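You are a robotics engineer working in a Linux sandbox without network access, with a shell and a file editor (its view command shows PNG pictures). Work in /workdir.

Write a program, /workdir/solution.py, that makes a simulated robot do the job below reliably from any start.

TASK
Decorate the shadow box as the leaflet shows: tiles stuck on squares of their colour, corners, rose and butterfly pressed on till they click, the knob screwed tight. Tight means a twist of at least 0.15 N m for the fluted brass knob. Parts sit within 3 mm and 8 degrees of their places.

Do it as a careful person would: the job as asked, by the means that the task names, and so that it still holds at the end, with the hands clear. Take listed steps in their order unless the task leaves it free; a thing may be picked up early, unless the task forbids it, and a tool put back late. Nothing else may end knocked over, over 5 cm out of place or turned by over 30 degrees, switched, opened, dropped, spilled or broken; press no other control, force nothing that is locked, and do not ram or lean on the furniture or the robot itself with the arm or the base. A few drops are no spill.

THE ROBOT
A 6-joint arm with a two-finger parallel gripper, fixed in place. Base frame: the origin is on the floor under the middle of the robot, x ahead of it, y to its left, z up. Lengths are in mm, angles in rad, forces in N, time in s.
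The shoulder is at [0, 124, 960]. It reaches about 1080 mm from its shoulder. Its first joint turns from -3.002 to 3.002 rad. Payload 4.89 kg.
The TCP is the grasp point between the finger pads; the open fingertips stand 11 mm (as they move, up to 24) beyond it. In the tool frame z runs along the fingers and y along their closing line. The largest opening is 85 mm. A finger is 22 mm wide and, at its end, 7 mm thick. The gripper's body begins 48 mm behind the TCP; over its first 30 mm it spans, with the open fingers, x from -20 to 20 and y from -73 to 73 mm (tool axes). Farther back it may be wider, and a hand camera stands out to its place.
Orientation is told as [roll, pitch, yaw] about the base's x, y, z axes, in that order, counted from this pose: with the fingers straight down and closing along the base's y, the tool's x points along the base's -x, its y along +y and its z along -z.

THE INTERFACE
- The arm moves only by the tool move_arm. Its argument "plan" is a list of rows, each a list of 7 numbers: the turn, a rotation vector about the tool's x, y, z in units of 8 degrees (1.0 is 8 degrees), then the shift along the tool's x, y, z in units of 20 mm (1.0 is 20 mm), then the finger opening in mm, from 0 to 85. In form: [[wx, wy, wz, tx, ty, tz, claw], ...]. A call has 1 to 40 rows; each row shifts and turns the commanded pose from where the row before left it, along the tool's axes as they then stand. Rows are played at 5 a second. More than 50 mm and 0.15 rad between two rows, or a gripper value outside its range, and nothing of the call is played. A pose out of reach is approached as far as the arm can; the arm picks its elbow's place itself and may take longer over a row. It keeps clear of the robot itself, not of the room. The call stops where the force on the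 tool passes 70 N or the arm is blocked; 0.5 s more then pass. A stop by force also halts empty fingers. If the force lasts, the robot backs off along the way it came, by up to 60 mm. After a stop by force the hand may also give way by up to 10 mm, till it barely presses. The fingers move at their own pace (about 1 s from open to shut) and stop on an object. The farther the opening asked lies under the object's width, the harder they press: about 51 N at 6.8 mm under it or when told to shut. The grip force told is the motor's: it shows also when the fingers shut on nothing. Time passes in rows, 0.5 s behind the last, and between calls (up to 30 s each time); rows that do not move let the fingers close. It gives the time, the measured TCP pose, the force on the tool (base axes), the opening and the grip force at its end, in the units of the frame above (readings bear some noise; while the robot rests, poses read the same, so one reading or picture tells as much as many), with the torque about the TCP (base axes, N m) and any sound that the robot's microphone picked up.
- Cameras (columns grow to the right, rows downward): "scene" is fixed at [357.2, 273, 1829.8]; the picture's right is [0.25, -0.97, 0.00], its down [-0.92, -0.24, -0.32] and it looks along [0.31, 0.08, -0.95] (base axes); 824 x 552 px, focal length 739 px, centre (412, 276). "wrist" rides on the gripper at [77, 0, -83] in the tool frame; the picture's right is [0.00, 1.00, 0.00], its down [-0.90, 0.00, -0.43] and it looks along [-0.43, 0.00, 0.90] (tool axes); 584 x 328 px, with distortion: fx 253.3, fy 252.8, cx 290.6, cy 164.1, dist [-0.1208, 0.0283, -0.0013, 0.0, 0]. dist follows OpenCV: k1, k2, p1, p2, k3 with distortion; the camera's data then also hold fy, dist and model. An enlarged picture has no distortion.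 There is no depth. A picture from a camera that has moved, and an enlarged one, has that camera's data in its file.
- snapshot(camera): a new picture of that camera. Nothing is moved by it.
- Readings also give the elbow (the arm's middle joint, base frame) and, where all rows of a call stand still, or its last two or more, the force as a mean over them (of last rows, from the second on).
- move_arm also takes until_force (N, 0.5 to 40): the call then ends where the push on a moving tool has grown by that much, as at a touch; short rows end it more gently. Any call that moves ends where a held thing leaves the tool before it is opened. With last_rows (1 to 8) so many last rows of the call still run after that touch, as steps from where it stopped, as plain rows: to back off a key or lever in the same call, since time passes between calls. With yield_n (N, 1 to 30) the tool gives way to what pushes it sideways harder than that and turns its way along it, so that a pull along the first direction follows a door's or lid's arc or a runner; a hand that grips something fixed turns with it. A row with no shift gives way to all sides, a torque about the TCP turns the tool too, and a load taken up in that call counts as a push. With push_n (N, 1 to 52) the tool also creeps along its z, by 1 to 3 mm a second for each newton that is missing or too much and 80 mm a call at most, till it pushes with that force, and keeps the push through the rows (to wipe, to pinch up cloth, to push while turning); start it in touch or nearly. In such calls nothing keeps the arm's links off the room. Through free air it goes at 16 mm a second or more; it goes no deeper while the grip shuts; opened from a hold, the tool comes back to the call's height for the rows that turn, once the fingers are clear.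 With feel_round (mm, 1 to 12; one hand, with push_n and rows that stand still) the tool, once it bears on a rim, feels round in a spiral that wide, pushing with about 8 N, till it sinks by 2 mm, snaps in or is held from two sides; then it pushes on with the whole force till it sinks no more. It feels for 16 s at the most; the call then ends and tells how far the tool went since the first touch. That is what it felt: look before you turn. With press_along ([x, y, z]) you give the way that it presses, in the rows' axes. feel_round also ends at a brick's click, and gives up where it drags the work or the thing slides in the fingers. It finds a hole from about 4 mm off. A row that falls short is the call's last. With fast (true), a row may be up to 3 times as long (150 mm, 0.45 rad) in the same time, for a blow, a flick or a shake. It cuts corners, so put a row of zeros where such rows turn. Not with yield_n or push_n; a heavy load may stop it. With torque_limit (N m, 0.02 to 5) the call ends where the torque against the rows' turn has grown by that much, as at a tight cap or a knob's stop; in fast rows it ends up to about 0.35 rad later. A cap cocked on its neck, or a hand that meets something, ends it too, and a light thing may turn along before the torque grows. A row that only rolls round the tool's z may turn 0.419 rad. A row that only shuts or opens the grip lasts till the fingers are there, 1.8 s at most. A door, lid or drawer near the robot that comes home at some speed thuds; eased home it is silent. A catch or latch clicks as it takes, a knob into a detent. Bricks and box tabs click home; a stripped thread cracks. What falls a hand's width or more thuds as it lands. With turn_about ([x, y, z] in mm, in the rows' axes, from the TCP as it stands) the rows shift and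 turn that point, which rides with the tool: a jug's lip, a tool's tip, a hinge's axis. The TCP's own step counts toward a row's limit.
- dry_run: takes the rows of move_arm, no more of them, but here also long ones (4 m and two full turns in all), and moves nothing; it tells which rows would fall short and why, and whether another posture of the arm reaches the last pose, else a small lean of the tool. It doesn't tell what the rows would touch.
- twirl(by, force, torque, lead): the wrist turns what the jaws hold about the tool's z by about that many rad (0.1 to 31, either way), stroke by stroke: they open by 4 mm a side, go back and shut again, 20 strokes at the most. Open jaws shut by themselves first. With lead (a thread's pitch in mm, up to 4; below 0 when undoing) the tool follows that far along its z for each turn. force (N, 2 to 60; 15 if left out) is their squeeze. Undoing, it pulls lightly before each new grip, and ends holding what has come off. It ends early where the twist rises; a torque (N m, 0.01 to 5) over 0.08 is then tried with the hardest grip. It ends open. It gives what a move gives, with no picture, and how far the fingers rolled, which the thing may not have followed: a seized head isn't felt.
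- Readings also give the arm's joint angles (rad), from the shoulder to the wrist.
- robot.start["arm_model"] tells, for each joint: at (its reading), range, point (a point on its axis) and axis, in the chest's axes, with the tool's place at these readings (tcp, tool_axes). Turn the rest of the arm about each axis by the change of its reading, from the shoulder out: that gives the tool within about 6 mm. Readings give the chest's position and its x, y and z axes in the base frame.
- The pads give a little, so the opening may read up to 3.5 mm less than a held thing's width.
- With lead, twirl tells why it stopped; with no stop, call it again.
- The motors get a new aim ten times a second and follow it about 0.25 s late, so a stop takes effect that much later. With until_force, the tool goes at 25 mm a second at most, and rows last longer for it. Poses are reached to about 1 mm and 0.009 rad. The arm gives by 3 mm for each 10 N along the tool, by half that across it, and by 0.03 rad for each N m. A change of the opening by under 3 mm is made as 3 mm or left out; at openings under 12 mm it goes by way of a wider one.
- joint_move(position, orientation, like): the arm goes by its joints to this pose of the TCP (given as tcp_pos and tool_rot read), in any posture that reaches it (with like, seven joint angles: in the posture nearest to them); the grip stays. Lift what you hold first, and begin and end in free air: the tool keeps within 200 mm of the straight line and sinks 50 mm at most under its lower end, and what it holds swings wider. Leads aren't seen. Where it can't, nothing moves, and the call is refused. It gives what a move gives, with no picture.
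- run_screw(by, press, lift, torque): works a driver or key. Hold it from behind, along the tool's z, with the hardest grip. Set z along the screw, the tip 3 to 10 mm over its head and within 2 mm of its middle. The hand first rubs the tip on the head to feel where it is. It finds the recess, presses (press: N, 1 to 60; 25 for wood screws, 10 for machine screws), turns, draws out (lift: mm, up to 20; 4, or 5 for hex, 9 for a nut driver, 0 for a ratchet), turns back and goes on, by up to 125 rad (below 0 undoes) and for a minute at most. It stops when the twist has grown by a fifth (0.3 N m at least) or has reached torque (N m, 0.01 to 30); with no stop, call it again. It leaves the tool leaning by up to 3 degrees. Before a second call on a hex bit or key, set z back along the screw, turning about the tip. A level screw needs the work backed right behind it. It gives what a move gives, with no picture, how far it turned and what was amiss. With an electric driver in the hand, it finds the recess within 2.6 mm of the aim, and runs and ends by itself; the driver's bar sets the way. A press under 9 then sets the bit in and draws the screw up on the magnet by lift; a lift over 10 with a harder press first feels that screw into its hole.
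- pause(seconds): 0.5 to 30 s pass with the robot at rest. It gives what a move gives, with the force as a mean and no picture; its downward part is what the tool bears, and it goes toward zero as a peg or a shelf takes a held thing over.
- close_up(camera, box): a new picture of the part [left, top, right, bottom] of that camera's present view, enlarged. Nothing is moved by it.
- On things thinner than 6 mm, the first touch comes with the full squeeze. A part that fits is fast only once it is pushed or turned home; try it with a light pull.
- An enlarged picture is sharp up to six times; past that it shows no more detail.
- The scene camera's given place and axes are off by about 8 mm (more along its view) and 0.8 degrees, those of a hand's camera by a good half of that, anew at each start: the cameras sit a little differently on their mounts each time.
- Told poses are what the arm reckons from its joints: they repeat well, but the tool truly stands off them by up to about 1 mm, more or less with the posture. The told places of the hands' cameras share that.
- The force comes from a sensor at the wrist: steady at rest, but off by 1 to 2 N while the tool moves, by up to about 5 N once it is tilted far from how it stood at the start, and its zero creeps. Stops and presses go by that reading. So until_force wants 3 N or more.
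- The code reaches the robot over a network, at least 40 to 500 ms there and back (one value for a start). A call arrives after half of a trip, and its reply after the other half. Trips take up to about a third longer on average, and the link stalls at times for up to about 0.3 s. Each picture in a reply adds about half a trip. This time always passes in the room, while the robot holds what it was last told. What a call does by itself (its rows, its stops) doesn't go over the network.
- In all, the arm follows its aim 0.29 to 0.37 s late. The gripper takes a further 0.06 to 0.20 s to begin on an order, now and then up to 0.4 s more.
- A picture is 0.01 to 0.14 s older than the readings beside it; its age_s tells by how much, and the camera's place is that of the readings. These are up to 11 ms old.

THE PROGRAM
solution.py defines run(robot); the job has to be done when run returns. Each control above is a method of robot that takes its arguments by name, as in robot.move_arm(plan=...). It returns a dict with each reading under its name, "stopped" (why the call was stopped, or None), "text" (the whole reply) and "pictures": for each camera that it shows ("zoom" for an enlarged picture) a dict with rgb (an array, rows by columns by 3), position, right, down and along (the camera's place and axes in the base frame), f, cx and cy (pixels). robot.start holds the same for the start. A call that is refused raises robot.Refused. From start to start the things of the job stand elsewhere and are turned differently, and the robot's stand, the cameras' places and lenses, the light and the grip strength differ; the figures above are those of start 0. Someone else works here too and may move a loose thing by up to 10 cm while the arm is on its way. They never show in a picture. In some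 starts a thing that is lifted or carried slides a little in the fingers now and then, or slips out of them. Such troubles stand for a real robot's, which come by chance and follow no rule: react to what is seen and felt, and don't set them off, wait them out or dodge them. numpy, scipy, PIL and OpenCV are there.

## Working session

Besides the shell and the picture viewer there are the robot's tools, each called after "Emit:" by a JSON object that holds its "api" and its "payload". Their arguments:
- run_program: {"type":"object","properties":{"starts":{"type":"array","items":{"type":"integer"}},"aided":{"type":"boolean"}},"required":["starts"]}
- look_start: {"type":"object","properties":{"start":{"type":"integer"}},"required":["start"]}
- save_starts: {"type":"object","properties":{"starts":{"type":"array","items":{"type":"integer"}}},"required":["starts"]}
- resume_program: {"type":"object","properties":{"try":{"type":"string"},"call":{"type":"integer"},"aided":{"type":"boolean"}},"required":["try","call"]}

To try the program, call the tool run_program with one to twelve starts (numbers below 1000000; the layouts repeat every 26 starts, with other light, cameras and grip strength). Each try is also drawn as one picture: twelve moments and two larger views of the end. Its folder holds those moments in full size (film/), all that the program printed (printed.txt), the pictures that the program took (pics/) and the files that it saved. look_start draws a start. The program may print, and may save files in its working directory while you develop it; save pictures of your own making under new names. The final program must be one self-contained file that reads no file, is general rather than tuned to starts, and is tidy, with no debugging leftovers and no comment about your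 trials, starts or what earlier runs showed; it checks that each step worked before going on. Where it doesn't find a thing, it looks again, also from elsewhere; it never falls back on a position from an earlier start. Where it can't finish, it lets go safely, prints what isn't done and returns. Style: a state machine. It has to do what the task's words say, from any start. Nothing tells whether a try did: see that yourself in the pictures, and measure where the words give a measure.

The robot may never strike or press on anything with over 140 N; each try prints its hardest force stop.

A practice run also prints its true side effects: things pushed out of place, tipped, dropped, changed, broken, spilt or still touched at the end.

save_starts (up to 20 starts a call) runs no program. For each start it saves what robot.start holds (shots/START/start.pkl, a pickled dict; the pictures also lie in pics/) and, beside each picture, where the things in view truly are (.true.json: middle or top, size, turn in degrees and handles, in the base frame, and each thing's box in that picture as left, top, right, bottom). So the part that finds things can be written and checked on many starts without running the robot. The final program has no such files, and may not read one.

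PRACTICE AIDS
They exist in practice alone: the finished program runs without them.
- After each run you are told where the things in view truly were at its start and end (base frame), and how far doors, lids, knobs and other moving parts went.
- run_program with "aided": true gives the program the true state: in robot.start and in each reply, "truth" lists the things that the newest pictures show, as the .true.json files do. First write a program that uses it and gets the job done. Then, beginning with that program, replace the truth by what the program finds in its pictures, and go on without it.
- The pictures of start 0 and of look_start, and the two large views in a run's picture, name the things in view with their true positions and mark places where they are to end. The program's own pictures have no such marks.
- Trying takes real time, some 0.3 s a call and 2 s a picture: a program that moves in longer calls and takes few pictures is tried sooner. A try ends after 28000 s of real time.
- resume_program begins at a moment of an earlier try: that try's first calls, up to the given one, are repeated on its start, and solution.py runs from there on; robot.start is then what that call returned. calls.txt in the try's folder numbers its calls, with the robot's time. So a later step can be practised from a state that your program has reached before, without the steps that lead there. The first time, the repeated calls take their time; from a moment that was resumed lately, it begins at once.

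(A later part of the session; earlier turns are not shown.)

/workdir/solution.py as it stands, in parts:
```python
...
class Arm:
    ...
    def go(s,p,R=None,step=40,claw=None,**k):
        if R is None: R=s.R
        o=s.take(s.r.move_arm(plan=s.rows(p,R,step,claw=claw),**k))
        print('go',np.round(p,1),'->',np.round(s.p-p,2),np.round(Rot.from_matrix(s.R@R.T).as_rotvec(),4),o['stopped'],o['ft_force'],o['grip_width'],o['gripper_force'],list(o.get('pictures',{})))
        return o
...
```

Emit:
{"api": "run_program", "payload": {"starts": [0], "aided": true}}

```text
start 0: the program ran to its end; ended at 166 s after 107 calls; force stops 0; side effects: none; picture: runs/006_start0/film.png
truly, at the start (base frame, mm): gessoed shadow box middle [673.0, 339.0, 758.0], turned -92.0 degrees; teal pearl tile middle [536.0, 57.0, 734.0], turned -75.0 degrees; pink pearl tile middle [779.0, 154.0, 743.0], turned 111.0 degrees; teal pearl tile middle [611.0, 66.0, 743.0], turned 127.0 degrees; pink pearl tile middle [810.0, -17.0, 743.0], turned -69.0 degrees; teal pearl tile middle [790.0, 66.0, 743.0], turned -69.0 degrees; pink pearl tile middle [614.0, 10.0, 743.0], turned 95.0 degrees; teal pearl tile middle [679.0, 167.0, 743.0], turned 75.0 degrees; pink pearl tile middle [788.0, 110.0, 743.0], turned 36.0 degrees; teal pearl tile middle [674.0, 81.0, 743.0], turned 56.0 degrees; pink pearl tile middle [768.0, -45.0, 738.0], turned 151.0 degrees; filigree corner middle [615.0, 559.0, 744.0], turned -60.0 degrees; filigree corner middle [606.0, 664.0, 744.0], turned 151.0 degrees; filigree corner middle [741.0, 772.0, 736.0], turned -137.0 degrees; filigree corner middle [559.0, 753.0, 737.0], turned 26.0 degrees; brass keyhole trim middle [795.0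, 630.0, 742.0], turned -90.0 degrees
truly, at the end (base frame, mm): gessoed shadow box middle [673.0, 339.0, 758.0], turned -92.0 degrees; teal pearl tile middle [536.0, 57.0, 734.0], turned -75.0 degrees; pink pearl tile middle [779.0, 154.0, 743.0], turned 111.0 degrees; teal pearl tile middle [611.0, 66.0, 743.0], turned 127.0 degrees; pink pearl tile middle [810.0, -17.0, 743.0], turned -69.0 degrees; teal pearl tile middle [790.0, 66.0, 743.0], turned -69.0 degrees; pink pearl tile middle [614.0, 10.0, 743.0], turned 95.0 degrees; teal pearl tile middle [679.0, 167.0, 743.0], turned 75.0 degrees; pink pearl tile middle [788.0, 110.0, 743.0], turned 36.0 degrees; teal pearl tile middle [674.0, 81.0, 743.0], turned 56.0 degrees; pink pearl tile middle [768.0, -45.0, 738.0], turned 151.0 degrees; filigree corner middle [615.0, 559.0, 744.0], turned -60.0 degrees; filigree corner middle [606.0, 664.0, 744.0], turned 151.0 degrees; filigree corner middle [741.0, 772.0, 736.0], turned -137.0 degrees; filigree corner middle [559.0, 753.0, 737.0], turned 26.0 degrees; brass keyhole trim middle [795.0, 630.0, 742.0], turned -90.0 degrees
5 -0.1] [ 0.002 -0.005  0.   ] None [0.0, -0.1, 0.0] 22.4 0.1 []
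  still 139.8 [639.7, -109.5, 762.0] [0.002, -0.005, 0.0] [-0.3, -0.2, 0.1] 22.4 0.0
[0, 0, 0, 0, 0, 0.04] 35 143.3 [639.7, -109.6, 754.2] [0.0, -0.004, 0.0] [-0.417, 0.6, 0.0, 1.902, 2.506, 1.569, -0.417] [0.6, -0.4, 0.5] stopped in row 14: the force on the tool changed by as much as was asked; the commanded pose now lies on the row's line, as far along as the tool got
  still 144.9 [639.7, -109.6, 754.2] [0.0, -0.005, 0.0] [0.2, -0.4, 0.4] 22.4 0.0
go [ 640 -110  780] -> [-0.1  0.1 -0.1] [-0.002  0.004  0.   ] None [-0.3, -0.7, -0.1] 22.4 0.0 []
go [ 640 -110  762] -> [ 0.8  0.3 -0.4] [ 0.001 -0.004  0.   ] None [0.6, -0.5, -0.1] 13.3 0.0 []
  still 149.7 [640.8, -109.7, 761.6] [0.001, -0.004, 0.0] [0.4, -0.6, -0.1] 13.3 0.1
[0, 0, 0, 0, 0, 0.04] 35 152.9 [640.9, -109.9, 754.2] [0.001, -0.004, 0.0] [-0.417, 0.602, 0.0, 1.899, 2.503, 1.569, -0.417] [-0.5, -0.6, 0.2] stopped in row 12: the force on the tool changed by as much as was asked; the commanded pose now lies on the row's line, as far along as the tool got
  still 154.4 [640.9, -109.9, 754.2] [0.001, -0.004, 0.0] [-0.7, -0.6, 0.3] 13.3 0.0
go [ 640 -110  780] -> [-0.8 -0.4  0.4] [-0.001  0.     0.   ] None [0.2, -0.8, 0.0] 13.3 0.1 []
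go [ 640 -110  762] -> [0.5 0.1 0.2] [-0.001  0.002  0.   ] None [-0.1, -0.3, 0.7] 0.0 37.0 []
  still 159.2 [640.5, -109.9, 762.3] [-0.001, 0.002, 0.0] [-0.1, -0.3, 0.9] 0.0 37.1
[0, 0, 0, 0, 0, 0.04] 35 162.6 [641.0, -110.0, 753.8] [-0.001, 0.002, 0.0] [-0.415, 0.604, 0.0, 1.895, 2.498, 1.573, -0.415] [0.1, -0.4, 0.4] stopped in row 13: the force on the tool changed by as much as was asked; the commanded pose now lies on the row's line, as far along as the tool got
  still 164.3 [641.0, -110.0, 753.8] [-0.001, 0.002, 0.0] [-0.2, -0.1, 0.2] 0.0 36.5
clock: 162.6
tcp_pos: [641.0, -110.0, 753.8]
tool_rot: [-0.001, 0.002, 0.0]
ft_force: [0.1, -0.4, 0.4]
moment: [0.06, 0.01, 0.01]
grip_width: 0.0
gripper_force: 37.7
joint angles: [-0.415, 0.604, 0.0, 1.895, 2.498, 1.573, -0.415]
elbow: [283.8, -91.0, 1310.0]
joints allow a turn about the tool's z of: [3.316, -2.618]
chest position: [-0.3, 0.1, 960.0]
chest axes: [[1.0, 0.0, 0.0], [0.0, 1.0, 0.0], [0.0, 0.0, 1.0]]
stopped in row 13: the force on the tool changed by as much as was asked; the commanded pose now lies on the row's line, as far along as the tool got
go [ 640 -110  780] -> [-1.1  0.1  0.2] [-0.001  0.002  0.   ] None [0.0, -0.7, -0.1] 0.0 37.5 []
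```

```bash
cd /workdir; cat runs/006_start0/printed.txt | cut -c1-400
```

```text
go [640 339 900] -> [ 0.3 -0.6 -0.3] [-0.     0.004  0.002] None [-0.2, -0.1, 0.1] 85.3 0.1 []
  still 3.0 [640.0, 338.4, 899.9] [0.0, 0.0, 0.002] [-0.2, -0.2, 0.2] 85.3 0.1
[0, 0, 0, 0.25, 0, 0] 1 4.2 [635.6, 338.5, 899.9] [0.0, 0.0, 0.002] [0.33, 0.517, 0.0, 1.553, 2.068, 1.571, 0.328] [-0.1, -0.2, 0.2] None
[0, 0, 0, -0.25, 0, 0] 1 5.3 [639.7, 338.2, 900.2] [0.0, 0.002, 0.002] [0.326, 0.524, 0.0, 1.539, 2.063, 1.571, 0.326] [-0.3, -0.5, 0.6] None
[0, 0, 0, 0.25, 0, 0] 1 6.5 [635.4, 338.4, 899.9] [0.0, 0.0, 0.002] [0.33, 0.517, 0.0, 1.553, 2.068, 1.571, 0.328] [0.4, -0.1, 0.5] None
[0, 0, 0, -0.25, 0, 0] 1 7.6 [640.3, 338.8, 900.2] [0.0, 0.002, 0.002] [0.326, 0.525, 0.0, 1.538, 2.063, 1.571, 0.326] [0.1, -0.1, -0.3] None
[0, 0, 0, 0.25, 0, 0] 1 8.8 [635.0, 338.4, 899.9] [0.0, 0.002, 0.002] [0.33, 0.515, 0.0, 1.555, 2.07, 1.571, 0.328] [0.5, -0.4, 0.4] None
[0, 0, 0, -0.25, 0, 0] 1 10.0 [640.2, 338.8, 900.1] [0.0, 0.002, 0.002] [0.328, 0.525, 0.0, 1.538, 2.063, 1.571, 0.326] [-0.1, -0.4, 0.3] None
[0, 0, 0, 0.25, 0, 0] 1 11.1 [635.1, 338.3, 900.0] [0.0, 0.0, 0.002] [0.33, 0.517, 0.0, 1.553, 2.068, 1.571, 0.328] [0.8, 0.0, -0.1] None
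[0, 0, 0, -0.25, 0, 0] 1 12.3 [640.3, 338.9, 900.3] [0.0, 0.002, 0.002] [0.328, 0.525, 0.0, 1.538, 2.063, 1.571, 0.326] [-0.1, -0.3, -0.1] None
[0, 0, 0, 0.25, 0, 0] 1 13.5 [634.9, 338.4, 900.2] [0.0, 0.0, 0.002] [0.33, 0.515, 0.0, 1.555, 2.068, 1.571, 0.328] [0.5, -0.5, -0.5] None
[0, 0, 0, -0.25, 0, 0] 1 14.7 [640.2, 338.9, 900.3] [0.0, 0.002, 0.002] [0.328, 0.525, 0.0, 1.538, 2.061, 1.571, 0.326] [-0.1, -0.1, 0.2] None
[0, 0, 0, 0.01, 0, 0] 1 15.8 [640.2, 338.9, 900.5] [0.0, 0.0, 0.002] [0.328, 0.525, 0.0, 1.538, 2.063, 1.571, 0.326] [-0.1, -0.2, 0.2] None
[0, 0, 0, 0.01, 0, 0] 1 17.0 [639.7, 338.6, 900.2] [0.0, 0.0, 0.002] [0.328, 0.524, 0.0, 1.539, 2.063, 1.571, 0.326] [-0.3, -0.3, 0.0] None
[0, 0, 0, 0.01, 0, 0] 1 18.1 [639.7, 338.6, 900.1] [0.0, 0.002, 0.002] [0.328, 0.524, 0.0, 1.539, 2.063, 1.571, 0.326] [-0.3, -0.2, -0.2] None
[0, 0, 0, 0.01, 0, 0] 1 19.3 [639.7, 338.6, 900.1] [0.0, 0.002, 0.002] [0.328, 0.524, 0.0, 1.539, 2.063, 1.571, 0.326] [-0.2, -0.3, 0.0] None
[0, 0, 0, 0.01, 0, 0] 1 20.5 [639.7, 338.6, 900.1] [0.0, 0.002, 0.002] [0.328, 0.524, 0.0, 1.539, 2.063, 1.571, 0.326] [-0.2, -0.3, 0.2] None
[0, 0, 0, 0.01, 0, 0] 1 21.6 [638.9, 338.4, 900.3] [0.0, 0.0, 0.002] [0.328, 0.522, 0.0, 1.543, 2.065, 1.571, 0.326] [0.0, -0.1, 0.0] None
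[0, 0, 0, 0.01, 0, 0] 1 22.8 [638.9, 338.3, 900.2] [0.0, 0.002, 0.002] [0.328, 0.522, 0.0, 1.543, 2.065, 1.571, 0.326] [-0.4, -0.1, -0.2] None
[0, 0, 0, 0.01, 0, 0] 1 23.9 [638.9, 338.3, 900.2] [0.0, 0.002, 0.002] [0.328, 0.522, 0.0, 1.543, 2.065, 1.571, 0.326] [-0.4, -0.1, -0.1] None
[0, 0, 0, -0.01, 0, 0] 1 25.1 [638.9, 338.3, 900.2] [0.0, 0.002, 0.002] [0.328, 0.522, 0.0, 1.543, 2.065, 1.571, 0.326] [-0.3, -0.3, -0.1] None
[0, 0, 0, -0.01, 0, 0] 1 26.2 [638.9, 338.4, 900.2] [0.0, 0.002, 0.002] [0.328, 0.522, 0.0, 1.543, 2.065, 1.571, 0.326] [-0.4, -0.2, -0.1] None
[0, 0, 0, -0.01, 0, 0] 1 27.4 [638.9, 338.3, 900.2] [0.0, 0.002, 0.002] [0.328, 0.522, 0.0, 1.543, 2.065, 1.571, 0.326] [-0.4, -0.2, -0.2] None
[0, 0, 0, -0.01, 0, 0] 1 28.5 [638.9, 338.3, 900.2] [0.0, 0.002, 0.002] [0.328, 0.522, 0.0, 1.543, 2.065, 1.571, 0.326] [-0.4, -0.2, -0.1] None
[0, 0, 0, -0.01, 0, 0] 1 29.7 [639.9, 338.7, 900.4] [0.0, 0.002, 0.002] [0.328, 0.524, 0.0, 1.539, 2.063, 1.571, 0.326] [0.0, -0.1, 0.1] None
[0, 0, 0, -0.01, 0, 0] 1 30.9 [639.9, 338.7, 900.4] [0.0, 0.002, 0.002] [0.328, 0.524, 0.0, 1.539, 2.063, 1.571, 0.326] [0.0, -0.1, 0.0] None
[0, 0, 0, -0.01, 0, 0] 1 32.0 [639.9, 338.7, 900.4] [0.0, 0.002, 0.002] [0.328, 0.524, 0.0, 1.539, 2.063, 1.571, 0.326] [-0.1, 0.1, 0.1] None
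[0, 0, 0, -0.01, 0, 0] 1 33.1 [639.9, 338.7, 900.4] [0.0, 0.002, 0.002] [0.328, 0.524, 0.0, 1.539, 2.063, 1.571, 0.326] [-0.1, 0.1, 0.4] None
[0, 0, 0, 0, 0.01, 0] 1 34.3 [639.9, 338.7, 900.4] [0.0, 0.0, 0.002] [0.328, 0.524, 0.0, 1.539, 2.063, 1.571, 0.326] [0.0, 0.0, 0.2] None
[0, 0, 0, 0, 0.01, 0] 1 35.4 [639.9, 338.7, 900.4] [0.0, 0.002, 0.002] [0.328, 0.524, 0.0, 1.539, 2.063, 1.571, 0.326] [0.1, 0.1, 0.1] None
[0, 0, 0, 0, 0.01, 0] 1 36.6 [639.9, 338.7, 900.4] [0.0, 0.002, 0.002] [0.328, 0.524, 0.0, 1.539, 2.063, 1.571, 0.326] [0.0, 0.1, 0.2] None
[0, 0, 0, 0, 0.01, 0] 1 37.8 [640.3, 339.4, 900.3] [0.0, 0.002, 0.002] [0.328, 0.527, 0.0, 1.536, 2.061, 1.571, 0.328] [-0.3, -0.1, 0.0] None
[0, 0, 0, 0, 0.01, 0] 1 39.0 [640.4, 339.2, 900.4] [0.0, 0.002, 0.002] [0.328, 0.525, 0.0, 1.536, 2.061, 1.571, 0.326] [-0.3, -0.1, 0.1] None
[0, 0, 0, 0, 0.01, 0] 1 40.1 [640.4, 339.2, 900.4] [0.0, 0.002, 0.002] [0.328, 0.525, 0.0, 1.536, 2.061, 1.571, 0.326] [-0.3, 0.0, 0.1] None
[0, 0, 0, 0, 0.01, 0] 1 41.3 [640.0, 340.2, 900.2] [0.0, 0.002, 0.002] [0.33, 0.527, 0.0, 1.536, 2.061, 1.571, 0.328] [-0.3, -0.4, 0.3] None
[0, 0, 0, 0, 0.01, 0] 1 42.4 [640.0, 340.2, 900.3] [0.0, 0.002, 0.002] [0.33, 0.527, 0.0, 1.536, 2.061, 1.571, 0.328] [-0.1, -0.2, 0.3] None
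[0, 0, 0, 0, -0.01, 0] 1 43.6 [640.0, 340.2, 900.3] [0.0, 0.002, 0.002] [0.33, 0.527, 0.0, 1.536, 2.061, 1.571, 0.328] [0.0, -0.1, 0.4] None
[0, 0, 0, 0, -0.01, 0] 1 44.7 [640.0, 340.2, 900.3] [0.0, 0.002, 0.002] [0.33, 0.527, 0.0, 1.536, 2.061, 1.571, 0.328] [-0.1, -0.1, 0.3] None
[0, 0, 0, 0, -0.01, 0] 1 45.9 [640.3, 339.3, 900.2] [0.0, 0.0, 0.002] [0.328, 0.525, 0.0, 1.536, 2.061, 1.571, 0.326] [0.1, 0.0, 0.4] None
[0, 0, 0, 0, -0.01, 0] 1 47.0 [640.3, 339.3, 900.2] [0.0, 0.002, 0.002] [0.328, 0.525, 0.0, 1.536, 2.061, 1.571, 0.326] [0.0, -0.2, 0.4] None
[0, 0, 0, 0, -0.01, 0] 1 48.2 [640.3, 339.3, 900.2] [0.0, 0.002, 0.002] [0.328, 0.525, 0.0, 1.536, 2.061, 1.571, 0.326] [-0.1, -0.3, 0.3] None
[0, 0, 0, 0, -0.01, 0] 1 49.3 [640.3, 339.3, 900.2] [0.0, 0.002, 0.002] [0.328, 0.525, 0.0, 1.536, 2.061, 1.571, 0.326] [0.2, -0.2, 0.1] None
[0, 0, 0, 0, -0.01, 0] 1 50.5 [640.3, 339.3, 900.2] [0.0, 0.002, 0.002] [0.328, 0.525, 0.0, 1.536, 2.061, 1.571, 0.326] [-0.1, -0.1, 0.5] None
[0, 0, 0, 0, -0.01, 0] 1 51.6 [640.7, 338.4, 900.5] [0.0, 0.0, 0.002] [0.326, 0.525, 0.0, 1.538, 2.063, 1.571, 0.326] [0.1, 0.0, 0.3] None
[0, 0, 0, 0, 0, 0.1] 1 52.8 [640.8, 338.5, 898.3] [0.0, 0.002, 0.002] [0.326, 0.527, 0.0, 1.539, 2.066, 1.571, 0.326] [0.0, -0.1, 0.6] None
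[0, 0, 0, 0, 0, 0.1] 1 53.9 [640.7, 338.3, 896.2] [0.0, 0.002, 0.002] [0.326, 0.531, 0.0, 1.541, 2.07, 1.571, 0.326] [-0.1, -0.2, 0.6] None
[0, 0, 0, 0, 0, 0.1] 1 55.1 [640.7, 338.3, 894.1] [0.0, 0.002, 0.002] [0.326, 0.532, 0.0, 1.545, 2.075, 1.571, 0.326] [0.1, -0.3, 0.2] None
[0, 0, 0, 0, 0, 0.1] 1 56.2 [640.7, 338.4, 892.3] [0.0, 0.0, 0.002] [0.326, 0.534, 0.0, 1.546, 2.08, 1.571, 0.326] [-0.1, -0.1, 0.0] None
[0, 0, 0, 0, 0, 0.1] 1 57.4 [640.7, 338.3, 890.2] [0.0, 0.0, 0.002] [0.326, 0.538, 0.0, 1.548, 2.084, 1.571, 0.326] [-0.5, -0.4, 0.4] None
[0, 0, 0, 0, 0, 0.1] 1 58.5 [640.5, 338.2, 888.2] [0.0, 0.0, 0.002] [0.326, 0.539, 0.0, 1.55, 2.089, 1.571, 0.326] [0.1, -0.6, 0.4] None
[0, 0, 0, 0, 0, -0.02] 10 61.5 [640.8, 338.3, 892.0] [0.0, 0.002, 0.002] [0.326, 0.534, 0.0, 1.546, 2.08, 1.571, 0.326] [0.3, -0.1, 0.1] None
[0, 0, 0, 0, 0, -0.02] 10 64.5 [640.5, 338.2, 896.0] [0.0, 0.002, 0.002] [0.326, 0.531, 0.0, 1.543, 2.072, 1.571, 0.326] [0.0, -0.1, 0.2] None
[0, 0, 0, 0, 0, -0.02] 10 67.4 [640.6, 338.4, 899.9] [0.0, 0.0, 0.002] [0.326, 0.525, 0.0, 1.538, 2.063, 1.571, 0.326] [-0.5, 0.1, -0.3] None
[0, 0, 0, 0, 0, 0.02] 10 70.3 [640.6, 338.5, 895.8] [0.0, 0.002, 0.002] [0.326, 0.531, 0.0, 1.543, 2.072, 1.571, 0.326] [-0.2, 0.0, 0.1] None
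[0, 0, 0, 0, 0, 0.02] 10 73.3 [640.4, 338.4, 892.0] [0.0, 0.002, 0.002] [0.326, 0.534, 0.0, 1.546, 2.08, 1.571, 0.326] [0.0, -0.3, 0.5] None
[0, 0, 0, 0, 0, 0.02] 10 76.2 [640.5, 338.5, 888.2] [0.0, 0.002, 0.002] [0.326, 0.539, 0.0, 1.55, 2.089, 1.571, 0.326] [-0.3, 0.2, 0.2] None
{'stopped': None, 'text': 'would fall short: row 1, 2 (row 1: joint 3 at its end (1 is at the shoulder); short by 135.0 mm and 0.0 rad; another posture of the arm reaches the last pose)', 'would fall short': 'row 1, 2 (row 1: joint 3 at its end (1 is at the shoulder); short by 135.0 mm and 0.0 rad; another posture of the arm reaches the last pose)', 'truth': [{'name': 'gessoed shadow box', 'centre
{'stopped': None, 'text': 'every row is in reach', 'every row is in reach': '', 'truth': [{'name': 'gessoed shadow box', 'centre': [673.0, 339.0, 758.0], 'size': [254.0, 254.0, 56.0], 'yaw': -92.0, 'tilt': 0, 'foot_top_z': [730.0, 786.0]}, {'name': 'teal pearl tile', 'centre': [536.0, 57.0, 734.0], 'size': [22.0, 22.0, 9.0], 'yaw': -75.0, 'tilt': 0, 'foot_top_z': [730.0, 739.0]}, {'name': 'pink pe
go [ 640 -110  860] -> [-1.2  0.8 -1. ] [-0.     0.002  0.002] None [-0.4, 0.4, -0.1] 85.3 0.0 []
go [ 640 -110  762] -> [-0.1 -1.3  0.7] [ 0.003 -0.009 -0.007] None [0.0, 0.0, 0.5] 85.3 0.1 []
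  still 84.8 [639.9, -111.3, 762.7] [0.003, -0.009, -0.007] [0.0, -0.2, 0.1] 85.3 0.1
[0, 0, 0, 0, 0, 0.04] 35 91.8 [640.4, -111.1, 740.7] [0.005, -0.007, -0.007] [-0.421, 0.628, 0.0, 1.904, 2.538, 1.564, -0.414] [-0.1, -1.2, 1.1] stopped in row 31: the force on the tool changed by as much as was asked; the commanded pose now lies on the row's line, as far along as the tool got
  still 93.4 [640.4, -111.0, 740.8] [0.003, -0.007, -0.007] [0.1, -0.8, 1.0] 85.3 0.2
clock: 91.8
tcp_pos: [640.4, -111.1, 740.7]
tool_rot: [0.005, -0.007, -0.007]
ft_force: [-0.1, -1.2, 1.1]
moment: [0.12, -0.01, 0.01]
grip_width: 85.3
gripper_force: 0.5
joint angles: [-0.421, 0.628, 0.0, 1.904, 2.538, 1.564, -0.414]
elbow: [291.2, -96.1, 1304.0]
joints allow a turn about the tool's z of: [3.316, -2.618]
chest position: [-0.3, 0.1, 960.0]
chest axes: [[1.0, 0.0, 0.0], [0.0, 1.0, 0.0], [0.0, 0.0, 1.0]]
stopped in row 31: the force on the tool changed by as much as was asked; the commanded pose now lies on the row's line, as far along as the tool got
go [ 640 -110  780] -> [-0.4  0.2 -0.7] [-0.002  0.002  0.002] None [0.0, 0.3, -0.4] 85.3 0.0 []
go [ 640 -110  762] -> [ 0.  -0.1  0.2] [-0.002  0.003  0.   ] None [-0.1, -0.4, 0.6] 60.3 0.1 []
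  still 98.0 [640.0, -110.1, 762.2] [-0.002, 0.003, 0.0] [0.2, -0.5, 0.9] 60.3 0.1
[0, 0, 0, 0, 0, 0.04] 35 103.0 [640.1, -110.5, 749.0] [-0.002, 0.002, 0.0] [-0.415, 0.613, 0.0, 1.897, 2.508, 1.573, -0.417] [0.9, -0.1, 1.1] stopped in row 21: the force on the tool changed by as much as was asked; the commanded pose now lies on the row's line, as far along as the tool got
  still 104.6 [640.1, -110.5, 749.0] [-0.002, 0.003, 0.0] [0.5, -0.2, 1.1] 60.3 0.1
go [ 640 -110  780] -> [-0.2  0.6  0. ] [ 0.    -0.005  0.   ] None [-0.1, 0.0, -0.4] 60.3 0.1 []
go [ 640 -110  762] -> [ 0.4 -0.6  0.2] [-0.002  0.004  0.   ] None [-0.2, 0.2, 0.5] 45.2 0.1 []
  still 109.4 [640.4, -110.6, 762.3] [-0.002, 0.004, 0.0] [-0.1, 0.1, 0.4] 45.2 0.1
[0, 0, 0, 0, 0, 0.04] 35 113.5 [640.5, -110.7, 751.9] [0.0, 0.002, 0.0] [-0.417, 0.607, 0.0, 1.895, 2.501, 1.573, -0.417] [0.2, -0.2, 0.9] stopped in row 17: the force on the tool changed by as much as was asked; the commanded pose now lies on the row's line, as far along as the tool got
  still 115.0 [640.5, -110.8, 751.9] [-0.002, 0.004, 0.0] [0.0, -0.3, 0.7] 45.2 0.0
go [ 640 -110  780] -> [-0.4  0.3 -0.5] [ 0.    -0.005  0.   ] None [0.2, -0.6, 0.0] 45.2 0.2 []
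go [ 640 -110  762] -> [-0.3  0.6  0.1] [-0.002  0.004  0.001] None [-0.2, -0.5, 0.3] 34.3 0.2 []
  still 119.7 [639.7, -109.4, 762.2] [-0.002, 0.004, 0.001] [0.2, -0.3, 0.4] 34.3 0.0
[0, 0, 0, 0, 0, 0.04] 35 123.6 [639.7, -109.6, 753.2] [0.0, 0.004, 0.001] [-0.415, 0.604, 0.0, 1.897, 2.498, 1.573, -0.415] [0.9, 0.1, 0.4] stopped in row 15: the force on the tool changed by as much as was asked; the commanded pose now lies on the row's line, as far along as the tool got
  still 125.1 [639.7, -109.6, 753.2] [-0.002, 0.004, 0.001] [0.5, -0.3, 0.2] 34.3 1.2
go [ 640 -110  780] -> [-0.1 -0.8  0. ] [ 0.009 -0.004  0.   ] None [0.2, -0.9, 0.3] 34.3 0.0 []
go [ 640 -110  762] -> [-0.7 -0.1  0. ] [-0.002  0.003  0.   ] None [-0.2, -0.7, 0.3] 28.3 0.2 []
  still 129.9 [639.4, -110.2, 762.1] [-0.002, 0.003, 0.0] [-0.2, -0.6, 0.3] 28.3 0.2
[0, 0, 0, 0, 0, 0.04] 35 133.5 [640.0, -110.1, 753.8] [0.0, 0.003, 0.0] [-0.415, 0.604, 0.0, 1.897, 2.496, 1.573, -0.417] [0.0, 0.2, 0.8] stopped in row 14: the force on the tool changed by as much as was asked; the commanded pose now lies on the row's line, as far along as the tool got
  still 135.1 [640.0, -110.1, 753.8] [-0.002, 0.003, 0.0] [0.3, 0.0, 0.7] 28.3 0.0
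go [ 640 -110  780] -> [ 0.3 -0.1  0. ] [-0.002  0.003  0.   ] None [0.3, -0.7, 0.0] 28.3 0.0 []
go [ 640 -110  762] -> [-0.3  0.5 -0.1] [ 0.002 -0.005  0.   ] None [0.0, -0.1, 0.0] 22.4 0.1 []
  still 139.8 [639.7, -109.5, 762.0] [0.002, -0.005, 0.0] [-0.3, -0.2, 0.1] 22.4 0.0
[0, 0, 0, 0, 0, 0.04] 35 143.3 [639.7, -109.6, 754.2] [0.0, -0.004, 0.0] [-0.417, 0.6, 0.0, 1.902, 2.506, 1.569, -0.417] [0.6, -0.4, 0.5] stopped in row 14: the force on the tool changed by as much as was asked; the commanded pose now lies on the row's line, as far along as the tool got
  still 144.9 [639.7, -109.6, 754.2] [0.0, -0.005, 0.0] [0.2, -0.4, 0.4] 22.4 0.0
go [ 640 -110  780] -> [-0.1  0.1 -0.1] [-0.002  0.004  0.   ] None [-0.3, -0.7, -0.1] 22.4 0.0 []
go [ 640 -110  762] -> [ 0.8  0.3 -0.4] [ 0.001 -0.004  0.   ] None [0.6, -0.5, -0.1] 13.3 0.0 []
  still 149.7 [640.8, -109.7, 761.6] [0.001, -0.004, 0.0] [0.4, -0.6, -0.1] 13.3 0.1
[0, 0, 0, 0, 0, 0.04] 35 152.9 [640.9, -109.9, 754.2] [0.001, -0.004, 0.0] [-0.417, 0.602, 0.0, 1.899, 2.503, 1.569, -0.417] [-0.5, -0.6, 0.2] stopped in row 12: the force on the tool changed by as much as was asked; the commanded pose now lies on the row's line, as far along as the tool got
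  still 154.4 [640.9, -109.9, 754.2] [0.001, -0.004, 0.0] [-0.7, -0.6, 0.3] 13.3 0.0
go [ 640 -110  780] -> [-0.8 -0.4  0.4] [-0.001  0.     0.   ] None [0.2, -0.8, 0.0] 13.3 0.1 []
go [ 640 -110  762] -> [0.5 0.1 0.2] [-0.001  0.002  0.   ] None [-0.1, -0.3, 0.7] 0.0 37.0 []
  still 159.2 [640.5, -109.9, 762.3] [-0.001, 0.002, 0.0] [-0.1, -0.3, 0.9] 0.0 37.1
[0, 0, 0, 0, 0, 0.04] 35 162.6 [641.0, -110.0, 753.8] [-0.001, 0.002, 0.0] [-0.415, 0.604, 0.0, 1.895, 2.498, 1.573, -0.415] [0.1, -0.4, 0.4] stopped in row 13: the force on the tool changed by as much as was asked; the commanded pose now lies on the row's line, as far along as the tool got
  still 164.3 [641.0, -110.0, 753.8] [-0.001, 0.002, 0.0] [-0.2, -0.1, 0.2] 0.0 36.5
clock: 162.6
tcp_pos: [641.0, -110.0, 753.8]
tool_rot: [-0.001, 0.002, 0.0]
ft_force: [0.1, -0.4, 0.4]
moment: [0.06, 0.01, 0.01]
grip_width: 0.0
gripper_force: 37.7
joint angles: [-0.415, 0.604, 0.0, 1.895, 2.498, 1.573, -0.415]
elbow: [283.8, -91.0, 1310.0]
joints allow a turn about the tool's z of: [3.316, -2.618]
chest position: [-0.3, 0.1, 960.0]
chest axes: [[1.0, 0.0, 0.0], [0.0, 1.0, 0.0], [0.0, 0.0, 1.0]]
stopped in row 13: the force on the tool changed by as much as was asked; the commanded pose now lies on the row's line, as far along as the tool got
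go [ 640 -110  780] -> [-1.1  0.1  0.2] [-0.001  0.002  0.   ] None [0.0, -0.7, -0.1] 0.0 37.5 []
```

```bash
cd /workdir; cat > dev/base.py <<'EOF'
import pickle, json, time
import numpy as np, cv2
from scipy.spatial.transform import Rotation as Rot
R0=np.diag([-1.,1.,-1.])
def down(yaw,pitch=0,roll=0): return Rot.from_euler('xyz',[roll,pitch,yaw]).as_matrix()@R0
def rz(a): return Rot.from_rotvec([0,0,a]).as_matrix()
class Arm:
    def __init__(s,robot):
        s.r=robot; s.n=0; s.take(robot.start); s.claw=min(85,robot.start['grip_width']) if robot.start['gripper_force']<3 else 0; s.cp=s.p.copy(); s.cR=s.R.copy()
    def take(s,o):
        s.o=o; s.p=np.array(o['tcp_pos']); s.R=Rot.from_euler('xyz',o['tool_rot']).as_matrix()@R0; return o
    def rows(s,p,R,step=40,ang=0.14,claw=None):
        if claw is not None: s.claw=claw
        p=np.array(p,float)
        w=Rot.from_matrix(s.cR.T@R).as_rotvec(); d=p-s.cp
        n=int(max(1,np.ceil(np.linalg.norm(d)/step),np.ceil(np.linalg.norm(w)/ang)))
        out=[];Rc=s.cR
        for i in range(n):
            out.append([*(w/n/np.radians(8)),*(Rc.T@d/n/20),s.claw]); Rc=Rc@Rot.from_rotvec(w/n).as_matrix()
        return [[float(x) for x in r] for r in out]
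    def go(s,p,R=None,step=40,claw=None,tail=2,**k):
        if R is None: R=s.cR
        p=np.array(p,float)
        o=s.take(s.r.move_arm(plan=s.rows(p,R,step,claw=claw)+[[0]*6+[s.claw]]*(0 if k else tail),**k))
        if o['stopped']:
            d=p-s.cp; s.cp=s.cp+d*((s.p-s.cp)@d/(d@d+1e-9))
        else: s.cp=p
        s.cR=R
        e=Rot.from_matrix(s.R@R.T).as_rotvec()
        print('go',np.round(p,1),'->',np.round(s.p-p,2),np.round(e,4),o['ft_force'],o['moment'],o['grip_width'],o['gripper_force'],extra(o))
        if np.linalg.norm(s.p-s.cp)>3 and np.linalg.norm(o['ft_force'])<5 or np.linalg.norm(e)>0.03: s.cp=s.p.copy(); s.cR=s.R.copy(); print('resync')
        return o
    def save(s,name,o):
        pickle.dump(dict(o,p=s.p,R=s.R,width=s.o['grip_width']),open(name+'.pkl','wb'))
def extra(o): return [l for l in o['text'].split('\n') if l.split(':')[0] not in ('clock','tcp_pos','tool_rot','ft_force','moment','grip_width','gripper_force','joint angles','elbow','chest position','chest axes') and not l.startswith('joints allow')]
CAMP=np.array([77,0,-83.]); CAMR=np.array([[0,1,0],[-0.9029,0,-0.4299],[-0.4299,0,0.9029]])
def wrist_px(a,P):
    q=CAMR@(a.R.T@(np.array(P,float)-a.p)-CAMP); x,y=q[:2]/q[2]; r=x*x+y*y; k=1-0.1208*r+0.0283*r*r
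    return np.array([290.6+253.3*x*k,164.1+252.8*y*k]),q[2]
def zoom(a,P,half,name):
    c,d=wrist_px(a,P); h=min(163,max(27.5,253*half/d)); w=h*584/328
    c[0]=np.clip(c[0],w,584-w); c[1]=np.clip(c[1],h,328-h)
    o=a.r.close_up(camera='wrist',box=[float(c[0]-w),float(c[1]-h),float(c[0]+w),float(c[1]+h)]); o['aim']=np.array(P,float); a.save(name,o); return o
def still(a,n=1,claw=None,**k):
    if claw is not None: a.claw=claw
    o=a.take(a.r.move_arm(plan=[[0,0,0,0,0,0,a.claw]]*n,**k)); print('  still',o['clock'],o['tcp_pos'],o['tool_rot'],o['ft_force'],o['moment'],o['grip_width'],o['gripper_force'],extra(o)); return o
def view(a,P,dist,R,half,name):
    c=R@CAMP; al=R@CAMR[2]
    a.go(np.array(P)-al*dist-c,R); return zoom(a,P,half,name)
def things(o,name): return [t for t in o['truth'] if name in t['name']]
EOF
cat dev/base.py > solution.py; cat >> solution.py <<'EOF'
def run(robot):
    a=Arm(robot)
    b=things(robot.start,'box')[0]; c=np.array(b['centre']); c[2]=763
    az=np.arctan2(c[1],c[0]-60)
    i=0
    for yaw,pitch,roll,d in [(0,0,0,280),(0,0.3,0,300),(0,-0.35,0,280),(1.2,0,0,280),(1.2,-0.3,0.2,280),(2.2,0,0,300),(0,0,0.3,280),(0,0,-0.3,280),(-1.2,0,0,280),(-1.2,-0.3,0,280),(-2.2,0,0,300),(0,0,0,220),(0,0,0,400)]:
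        view(a,c,d,down(yaw+az*0.3,pitch,roll),150,f'cal{i:02d}'); i+=1
    Rb=rz(np.radians(b['yaw']))
    for nm,P in [('stud',[-30,102,8]),('pin',[40,102,3]),('post',[-30,-30,0]),('post2',[30,30,0]),('c0',[-108,-108,2]),('c1',[108,-108,2]),('c2',[108,108,2]),('c3',[-108,108,2])]:
        for j,yaw in enumerate((-1,0,1)):
            view(a,c+Rb@P,220,down(yaw,-0.2),35,f'{nm}_{j}')
    a.go(c+[-100,0,100],down(0))
    for w in (85,22):
        still(a,3,w)
        a.save(f'f{w}',robot.close_up(camera='wrist',box=[146,160,438,324]))
    a.go(c+Rb@[102,0,40],down(0)); a.go(c+Rb@[102,0,18],step=0.8,until_force=4); still(a,3); a.go(c+Rb@[102,0,100])
EOF
```

```text
(no output)
```

Emit:
{"api": "run_program", "payload": {"starts": [28,26], "aided": true}}

```text
start 28: the program ran to its end; ended at 139 s after 83 calls; force stops 0; side effects: none; picture: runs/007_start28/film.png
truly, at the start (base frame, mm): gessoed shadow box middle [563.0, 370.0, 758.0], turned -87.0 degrees; teal pearl tile middle [638.0, 115.0, 743.0], turned -120.0 degrees; pink pearl tile middle [679.0, 162.0, 743.0], turned 87.0 degrees; teal pearl tile middle [750.0, 77.0, 734.0], turned -108.0 degrees; pink pearl tile middle [699.0, 101.0, 743.0], turned -107.0 degrees; teal pearl tile middle [466.0, -11.0, 743.0], turned -14.0 degrees; pink pearl tile middle [691.0, -4.0, 743.0], turned -69.0 degrees; teal pearl tile middle [557.0, 183.0, 739.0], turned 154.0 degrees; pink pearl tile middle [444.0, 150.0, 740.0], turned 0.0 degrees; teal pearl tile middle [599.0, -28.0, 743.0], turned -134.0 degrees; pink pearl tile middle [701.0, 59.0, 743.0], turned 164.0 degrees; filigree corner middle [630.0, 782.0, 736.0], turned 45.0 degrees; filigree corner middle [562.0, 696.0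, 744.0], turned 96.0 degrees; filigree corner middle [428.0, 562.0, 740.0], turned 173.0 degrees; filigree corner middle [500.0, 609.0, 744.0], turned -168.0 degrees; brass keyhole trim middle [757.0, 664.0, 739.0], turned 144.0 degrees
truly, at the end (base frame, mm): gessoed shadow box middle [563.0, 370.0, 758.0], turned -87.0 degrees; teal pearl tile middle [638.0, 115.0, 743.0], turned -120.0 degrees; pink pearl tile middle [679.0, 162.0, 743.0], turned 87.0 degrees; teal pearl tile middle [750.0, 77.0, 734.0], turned -108.0 degrees; pink pearl tile middle [699.0, 101.0, 743.0], turned -107.0 degrees; teal pearl tile middle [466.0, -11.0, 743.0], turned -14.0 degrees; pink pearl tile middle [691.0, -4.0, 743.0], turned -69.0 degrees; teal pearl tile middle [557.0, 183.0, 739.0], turned 154.0 degrees; pink pearl tile middle [444.0, 150.0, 740.0], turned 0.0 degrees; teal pearl tile middle [599.0, -28.0, 743.0], turned -134.0 degrees; pink pearl tile middle [701.0, 59.0, 743.0], turned 164.0 degrees; filigree corner middle [428.0, 562.0, 740.0], turned 173.0 degrees; filigree corner middle [500.0, 609.0, 744.0], turned -168.0 degrees; brass keyhole trim middle [757.0, 664.0, 739.0], turned 144.0 degrees; fluted brass knob middle [570.0, 558.0, 754.0], turned 90.0 degrees; tile board middle [590.0, 70.0, 734.0], turned -90.0 degrees
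3 874.8] -> [-0.08 -0.72  0.06] [-0.0071  0.0036 -0.0034] [0.5, 1.0, 0.5] [-0.12, 0.09, -0.01] 85.1 0.0 ['mean force: [0.25, 0.79, 0.29]']
go [420.6 256.5 874.8] -> [-0.1  -0.1   0.76] [-0.0049 -0.002  -0.001 ] [0.4, 1.1, 0.5] [-0.13, 0.05, 0.0] 85.1 0.1 ['mean force: [0.28, 1.02, 0.77]']
go [439.1 222.7 874.8] -> [-0.28 -0.57  0.16] [-0.0024 -0.0019 -0.0016] [-0.1, 0.5, 1.2] [-0.08, -0.03, 0.01] 85.1 0.0 ['mean force: [-0.09, 0.4, 0.81]']
go [654.8 301.6 874.8] -> [ 0.22 -1.33  0.26] [-0.0017 -0.0011 -0.004 ] [0.0, 0.7, 0.5] [-0.09, 0.01, 0.01] 85.1 0.1 ['mean force: [0.18, 0.88, 0.36]']
go [636.3 267.8 874.8] -> [ 0.2  -1.1   0.06] [-0.0049  0.001  -0.006 ] [0.5, 1.4, 0.7] [-0.16, 0.06, -0.02] 85.1 0.1 ['mean force: [0.49, 1.12, 0.56]']
go [654.8 234.  874.8] -> [-0.58 -1.27 -0.14] [-0.0069 -0.0014 -0.005 ] [-0.3, 0.3, 0.6] [-0.03, -0.04, 0.0] 85.1 0.1 ['mean force: [-0.33, 0.39, 0.68]']
go [643.5 517.3 874.8] -> [ 1.22 -1.53 -1.94] [-0.0098  0.0042 -0.0048] [0.4, 0.4, 0.6] [-0.02, 0.05, 0.01] 85.1 0.1 ['mean force: [0.37, 0.64, 0.33]']
go [625.  483.5 874.8] -> [ 0.6  -1.   -2.04] [-0.0108 -0.001  -0.0042] [0.4, 0.9, 0.9] [-0.09, 0.06, 0.0] 85.1 0.1 ['mean force: [0.5, 1.03, 0.89]']
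go [643.5 449.7 874.8] -> [ 1.62 -1.38 -1.94] [-0.01    0.0029 -0.0036] [-0.7, 0.7, 1.0] [-0.1, -0.09, -0.01] 85.1 0.0 ['mean force: [-0.6, 0.73, 0.91]']
go [463. 370. 863.] -> [ 1.  -0.7 -0.3] [-0.009  0.    -0.009] [-0.1, 0.5, 0.4] [-0.07, -0.02, -0.01] 85.1 0.1 ['mean force: [-0.36, 0.35, 0.33]']
  still 126.4 [464.0, 369.3, 862.6] [-0.009, 0.002, -0.009] [0.0, 0.3, 0.3] [-0.04, -0.01, 0.0] 85.1 0.1 ['mean force: [-0.05, 0.37, 0.34]']
  still 129.1 [464.0, 369.3, 862.6] [-0.007, 0.002, -0.009] [-0.1, 0.4, 0.2] [-0.04, -0.01, 0.0] 22.1 0.1 ['mean force: [-0.04, 0.38, 0.35]']
go [568.3 268.1 803. ] -> [-0.04 -1.84  0.  ] [-0.009  0.002 -0.009] [-0.7, 0.7, 0.2] [-0.11, -0.1, 0.01] 22.1 0.1 ['mean force: [-0.05, 0.16, 0.17]']
go [568.3 268.1 781. ] -> [-0.54 -1.94  9.3 ] [-0.007  0.002 -0.009] [0.1, 0.5, 1.0] [-0.04, -0.03, 0.02] 22.1 0.2 ["stopped in row 20: the force on the tool changed by as much as was asked; the commanded pose now lies on the row's line, as far along as the tool got"]
  still 137.3 [567.8, 266.3, 790.3] [-0.009, 0.002, -0.009] [-0.1, 0.4, 0.7] [-0.04, -0.04, 0.02] 22.1 0.0 ['mean force: [0.0, 0.45, 0.9]']
go [568.3 268.1 863. ] -> [-0.24 -1.74  0.1 ] [-0.009  0.002 -0.009] [-0.2, 0.4, 0.2] [-0.04, -0.04, -0.01] 22.1 0.0 ['mean force: [-0.6, 0.2, 0.48]']

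start 26: the program ran to its end; ended at 165 s after 83 calls; force stops 0; side effects: none; picture: runs/007_start26/film.png
truly, at the start (base frame, mm): gessoed shadow box middle [673.0, 339.0, 758.0], turned -92.0 degrees; teal pearl tile middle [536.0, 57.0, 734.0], turned -75.0 degrees; pink pearl tile middle [779.0, 154.0, 743.0], turned 111.0 degrees; teal pearl tile middle [611.0, 66.0, 743.0], turned 127.0 degrees; pink pearl tile middle [810.0, -17.0, 743.0], turned -69.0 degrees; teal pearl tile middle [790.0, 66.0, 743.0], turned -69.0 degrees; pink pearl tile middle [614.0, 10.0, 743.0], turned 95.0 degrees; teal pearl tile middle [679.0, 167.0, 743.0], turned 75.0 degrees; pink pearl tile middle [788.0, 110.0, 743.0], turned 36.0 degrees; teal pearl tile middle [674.0, 81.0, 743.0], turned 56.0 degrees; pink pearl tile middle [768.0, -45.0, 738.0], turned 151.0 degrees; filigree corner middle [616.0, 559.0, 744.0], turned -60.0 degrees; filigree corner middle [606.0, 664.0, 744.0], turned 151.0 degrees; filigree corner middle [741.0, 772.0, 736.0], turned -137.0 degrees; filigree corner middle [559.0, 753.0, 737.0], turned 26.0 degrees; brass keyhole trim middle [795.0, 630.0, 742.0], turned -90.0 degrees
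truly, at the end (base frame, mm): gessoed shadow box middle [673.0, 339.0, 758.0], turned -92.0 degrees; teal pearl tile middle [536.0, 57.0, 734.0], turned -75.0 degrees; pink pearl tile middle [779.0, 154.0, 743.0], turned 111.0 degrees; teal pearl tile middle [611.0, 66.0, 743.0], turned 127.0 degrees; pink pearl tile middle [810.0, -17.0, 743.0], turned -69.0 degrees; teal pearl tile middle [790.0, 66.0, 743.0], turned -69.0 degrees; pink pearl tile middle [614.0, 10.0, 743.0], turned 95.0 degrees; teal pearl tile middle [679.0, 167.0, 743.0], turned 75.0 degrees; pink pearl tile middle [788.0, 110.0, 743.0], turned 36.0 degrees; teal pearl tile middle [674.0, 81.0, 743.0], turned 56.0 degrees; pink pearl tile middle [768.0, -45.0, 738.0], turned 151.0 degrees; filigree corner middle [616.0, 559.0, 744.0], turned -60.0 degrees; brass keyhole trim middle [795.0, 630.0, 742.0], turned -90.0 degrees; tile board middle [690.0, 70.0, 734.0], turned -90.0 degrees; shadow box leaflet middle [926.0, 350.0, 863.0], turned -90.0 degrees; ornament board middle [690.0, 630.0, 734.0], turned -90.0 degrees
 0.66] [-0.0044 -0.0005 -0.0024] [-1.0, -0.1, 0.0] [0.02, -0.12, 0.02] 85.0 0.1 ['mean force: [-0.77, -0.34, 0.09]']
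go [521.1 234.8 874.8] -> [-0.8   0.37  1.16] [-0.002  -0.004  -0.0054] [-0.5, 0.1, 1.0] [-0.01, -0.01, -0.01] 85.0 0.0 ['mean force: [-0.7, -0.1, 1.05]']
go [539.6 201.  874.8] -> [-0.58  0.19  1.36] [-0.0002 -0.0022 -0.0024] [-0.7, 0.2, -0.2] [-0.05, -0.08, -0.01] 85.0 0.1 ['mean force: [-0.87, 0.13, -0.15]']
go [755.4 261.1 874.8] -> [-0.94 -1.12  0.66] [-0.0094 -0.0002 -0.008 ] [-0.9, -0.9, -0.1] [0.11, -0.12, 0.04] 85.0 0.1 ['mean force: [-0.63, -0.84, 0.18]']
go [737.  227.3 874.8] -> [-0.66 -1.3   1.46] [-0.0088 -0.002  -0.0088] [-0.7, 0.3, 0.2] [-0.04, -0.06, -0.01] 85.0 0.0 ['mean force: [-0.83, 0.13, 0.46]']
go [755.4 193.5 874.8] -> [-0.34 -1.27  0.96] [-0.0077 -0.0009 -0.008 ] [-1.0, 0.3, -0.4] [-0.05, -0.13, -0.02] 85.0 0.0 ['mean force: [-0.78, 0.14, 0.08]']
go [763.  477.  874.8] -> [ 1.12 -1.39 -0.64] [-0.0081  0.0053 -0.0018] [-0.9, -0.9, 0.3] [0.12, -0.12, 0.04] 85.0 0.1 ['mean force: [-0.68, -0.43, 0.46]']
go [744.5 443.2 874.8] -> [ 0.6  -0.97 -0.14] [-0.0069 -0.004  -0.0064] [-0.4, -0.1, 0.7] [-0.01, -0.02, 0.0] 85.0 0.0 ['mean force: [-0.65, -0.16, 0.59]']
go [763.  409.3 874.8] -> [ 0.82 -1.54 -0.24] [-0.0041 -0.0008 -0.0046] [-0.9, 0.3, 0.2] [-0.06, -0.11, -0.04] 85.0 0.0 ['mean force: [-0.76, 0.37, 0.23]']
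go [573. 339. 863.] -> [ 0.1 -0.6  0.2] [-0.007 -0.005 -0.002] [0.5, -0.1, 0.2] [0.0, 0.07, 0.0] 85.0 0.1 ['mean force: [-0.3, -0.63, 0.32]']
  still 149.9 [573.1, 338.4, 863.2] [-0.007, -0.003, -0.002] [0.0, -0.4, 0.4] [0.06, 0.0, 0.0] 85.0 0.1 ['mean force: [0.15, -0.39, 0.32]']
  still 153.1 [573.2, 338.4, 863.2] [-0.007, -0.004, -0.007] [0.9, -0.5, 0.0] [0.07, 0.15, 0.0] 22.4 0.0 ['mean force: [0.65, -0.34, 0.09]']
go [669.4 237.1 803. ] -> [-0.44 -1.56  1.3 ] [-0.007 -0.003 -0.005] [-0.6, -0.3, 0.3] [0.02, -0.07, 0.0] 22.4 0.1 ['mean force: [0.44, -0.48, 0.12]']
go [669.4 237.1 781. ] -> [-0.54 -1.36  8.7 ] [-0.007 -0.004 -0.007] [0.4, -0.3, 0.0] [0.03, 0.06, 0.01] 22.4 0.1 ["stopped in row 20: the force on the tool changed by as much as was asked; the commanded pose now lies on the row's line, as far along as the tool got"]
  still 162.5 [668.9, 235.7, 789.7] [-0.007, -0.004, -0.007] [0.2, -0.7, 0.4] [0.1, 0.04, 0.01] 22.4 0.0 ['mean force: [0.03, -0.5, 0.37]']
go [669.4 237.1 863. ] -> [-0.54 -1.46  0.3 ] [-0.007 -0.002 -0.007] [0.0, -0.3, -0.4] [0.04, 0.0, 0.0] 22.4 0.1 ['mean force: [-0.51, -0.06, 0.17]']
```

```bash
cd /workdir; cat > dev/pk.py <<'EOF'
import sys,cv2,numpy as np,os,pickle
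def load(f):
    o=pickle.load(open(f,'rb')); p=list(o['pictures'].values())[0]; return o,p
def montage(ims,out,cols,W,names=None):
    L=[]
    for k,i in enumerate(ims):
        i=np.ascontiguousarray(i if i.ndim==3 else np.dstack([i]*3))
        if W: i=cv2.resize(i,(W,int(i.shape[0]*W/i.shape[1])),interpolation=cv2.INTER_AREA if W<i.shape[1] else cv2.INTER_CUBIC)
        if names: cv2.putText(i,str(names[k]),(3,12),0,0.42,(0,0,0),3); cv2.putText(i,str(names[k]),(3,12),0,0.42,(255,255,0),1)
        L.append(i)
    rows=[]; Wm=max(i.shape[1] for i in L)
    for k in range(0,len(L),cols):
        r=L[k:k+cols]; H=max(i.shape[0] for i in r)
        r=[np.pad(i,((0,H-i.shape[0]),(0,Wm-i.shape[1]),(0,0))) for i in r]
        while len(r)<cols: r.append(np.zeros_like(r[0]))
        rows.append(np.hstack(r))
    cv2.imwrite(out,np.vstack(rows)[...,::-1])
if __name__=='__main__':
    fs=sys.argv[4:]
    montage([load(f)[1]['rgb'] for f in fs],sys.argv[1],int(sys.argv[2]),int(sys.argv[3]),[os.path.basename(f)[:-4] for f in fs])
EOF
python3 dev/pk.py tmp/a.png 4 440 runs/007_start28/cal0[0-5].pkl runs/007_start28/f*.pkl runs/007_start26/cal0[6-9].pkl runs/007_start26/cal1[01].pkl runs/007_start26/f*.pkl
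```

```text
(no output)
```

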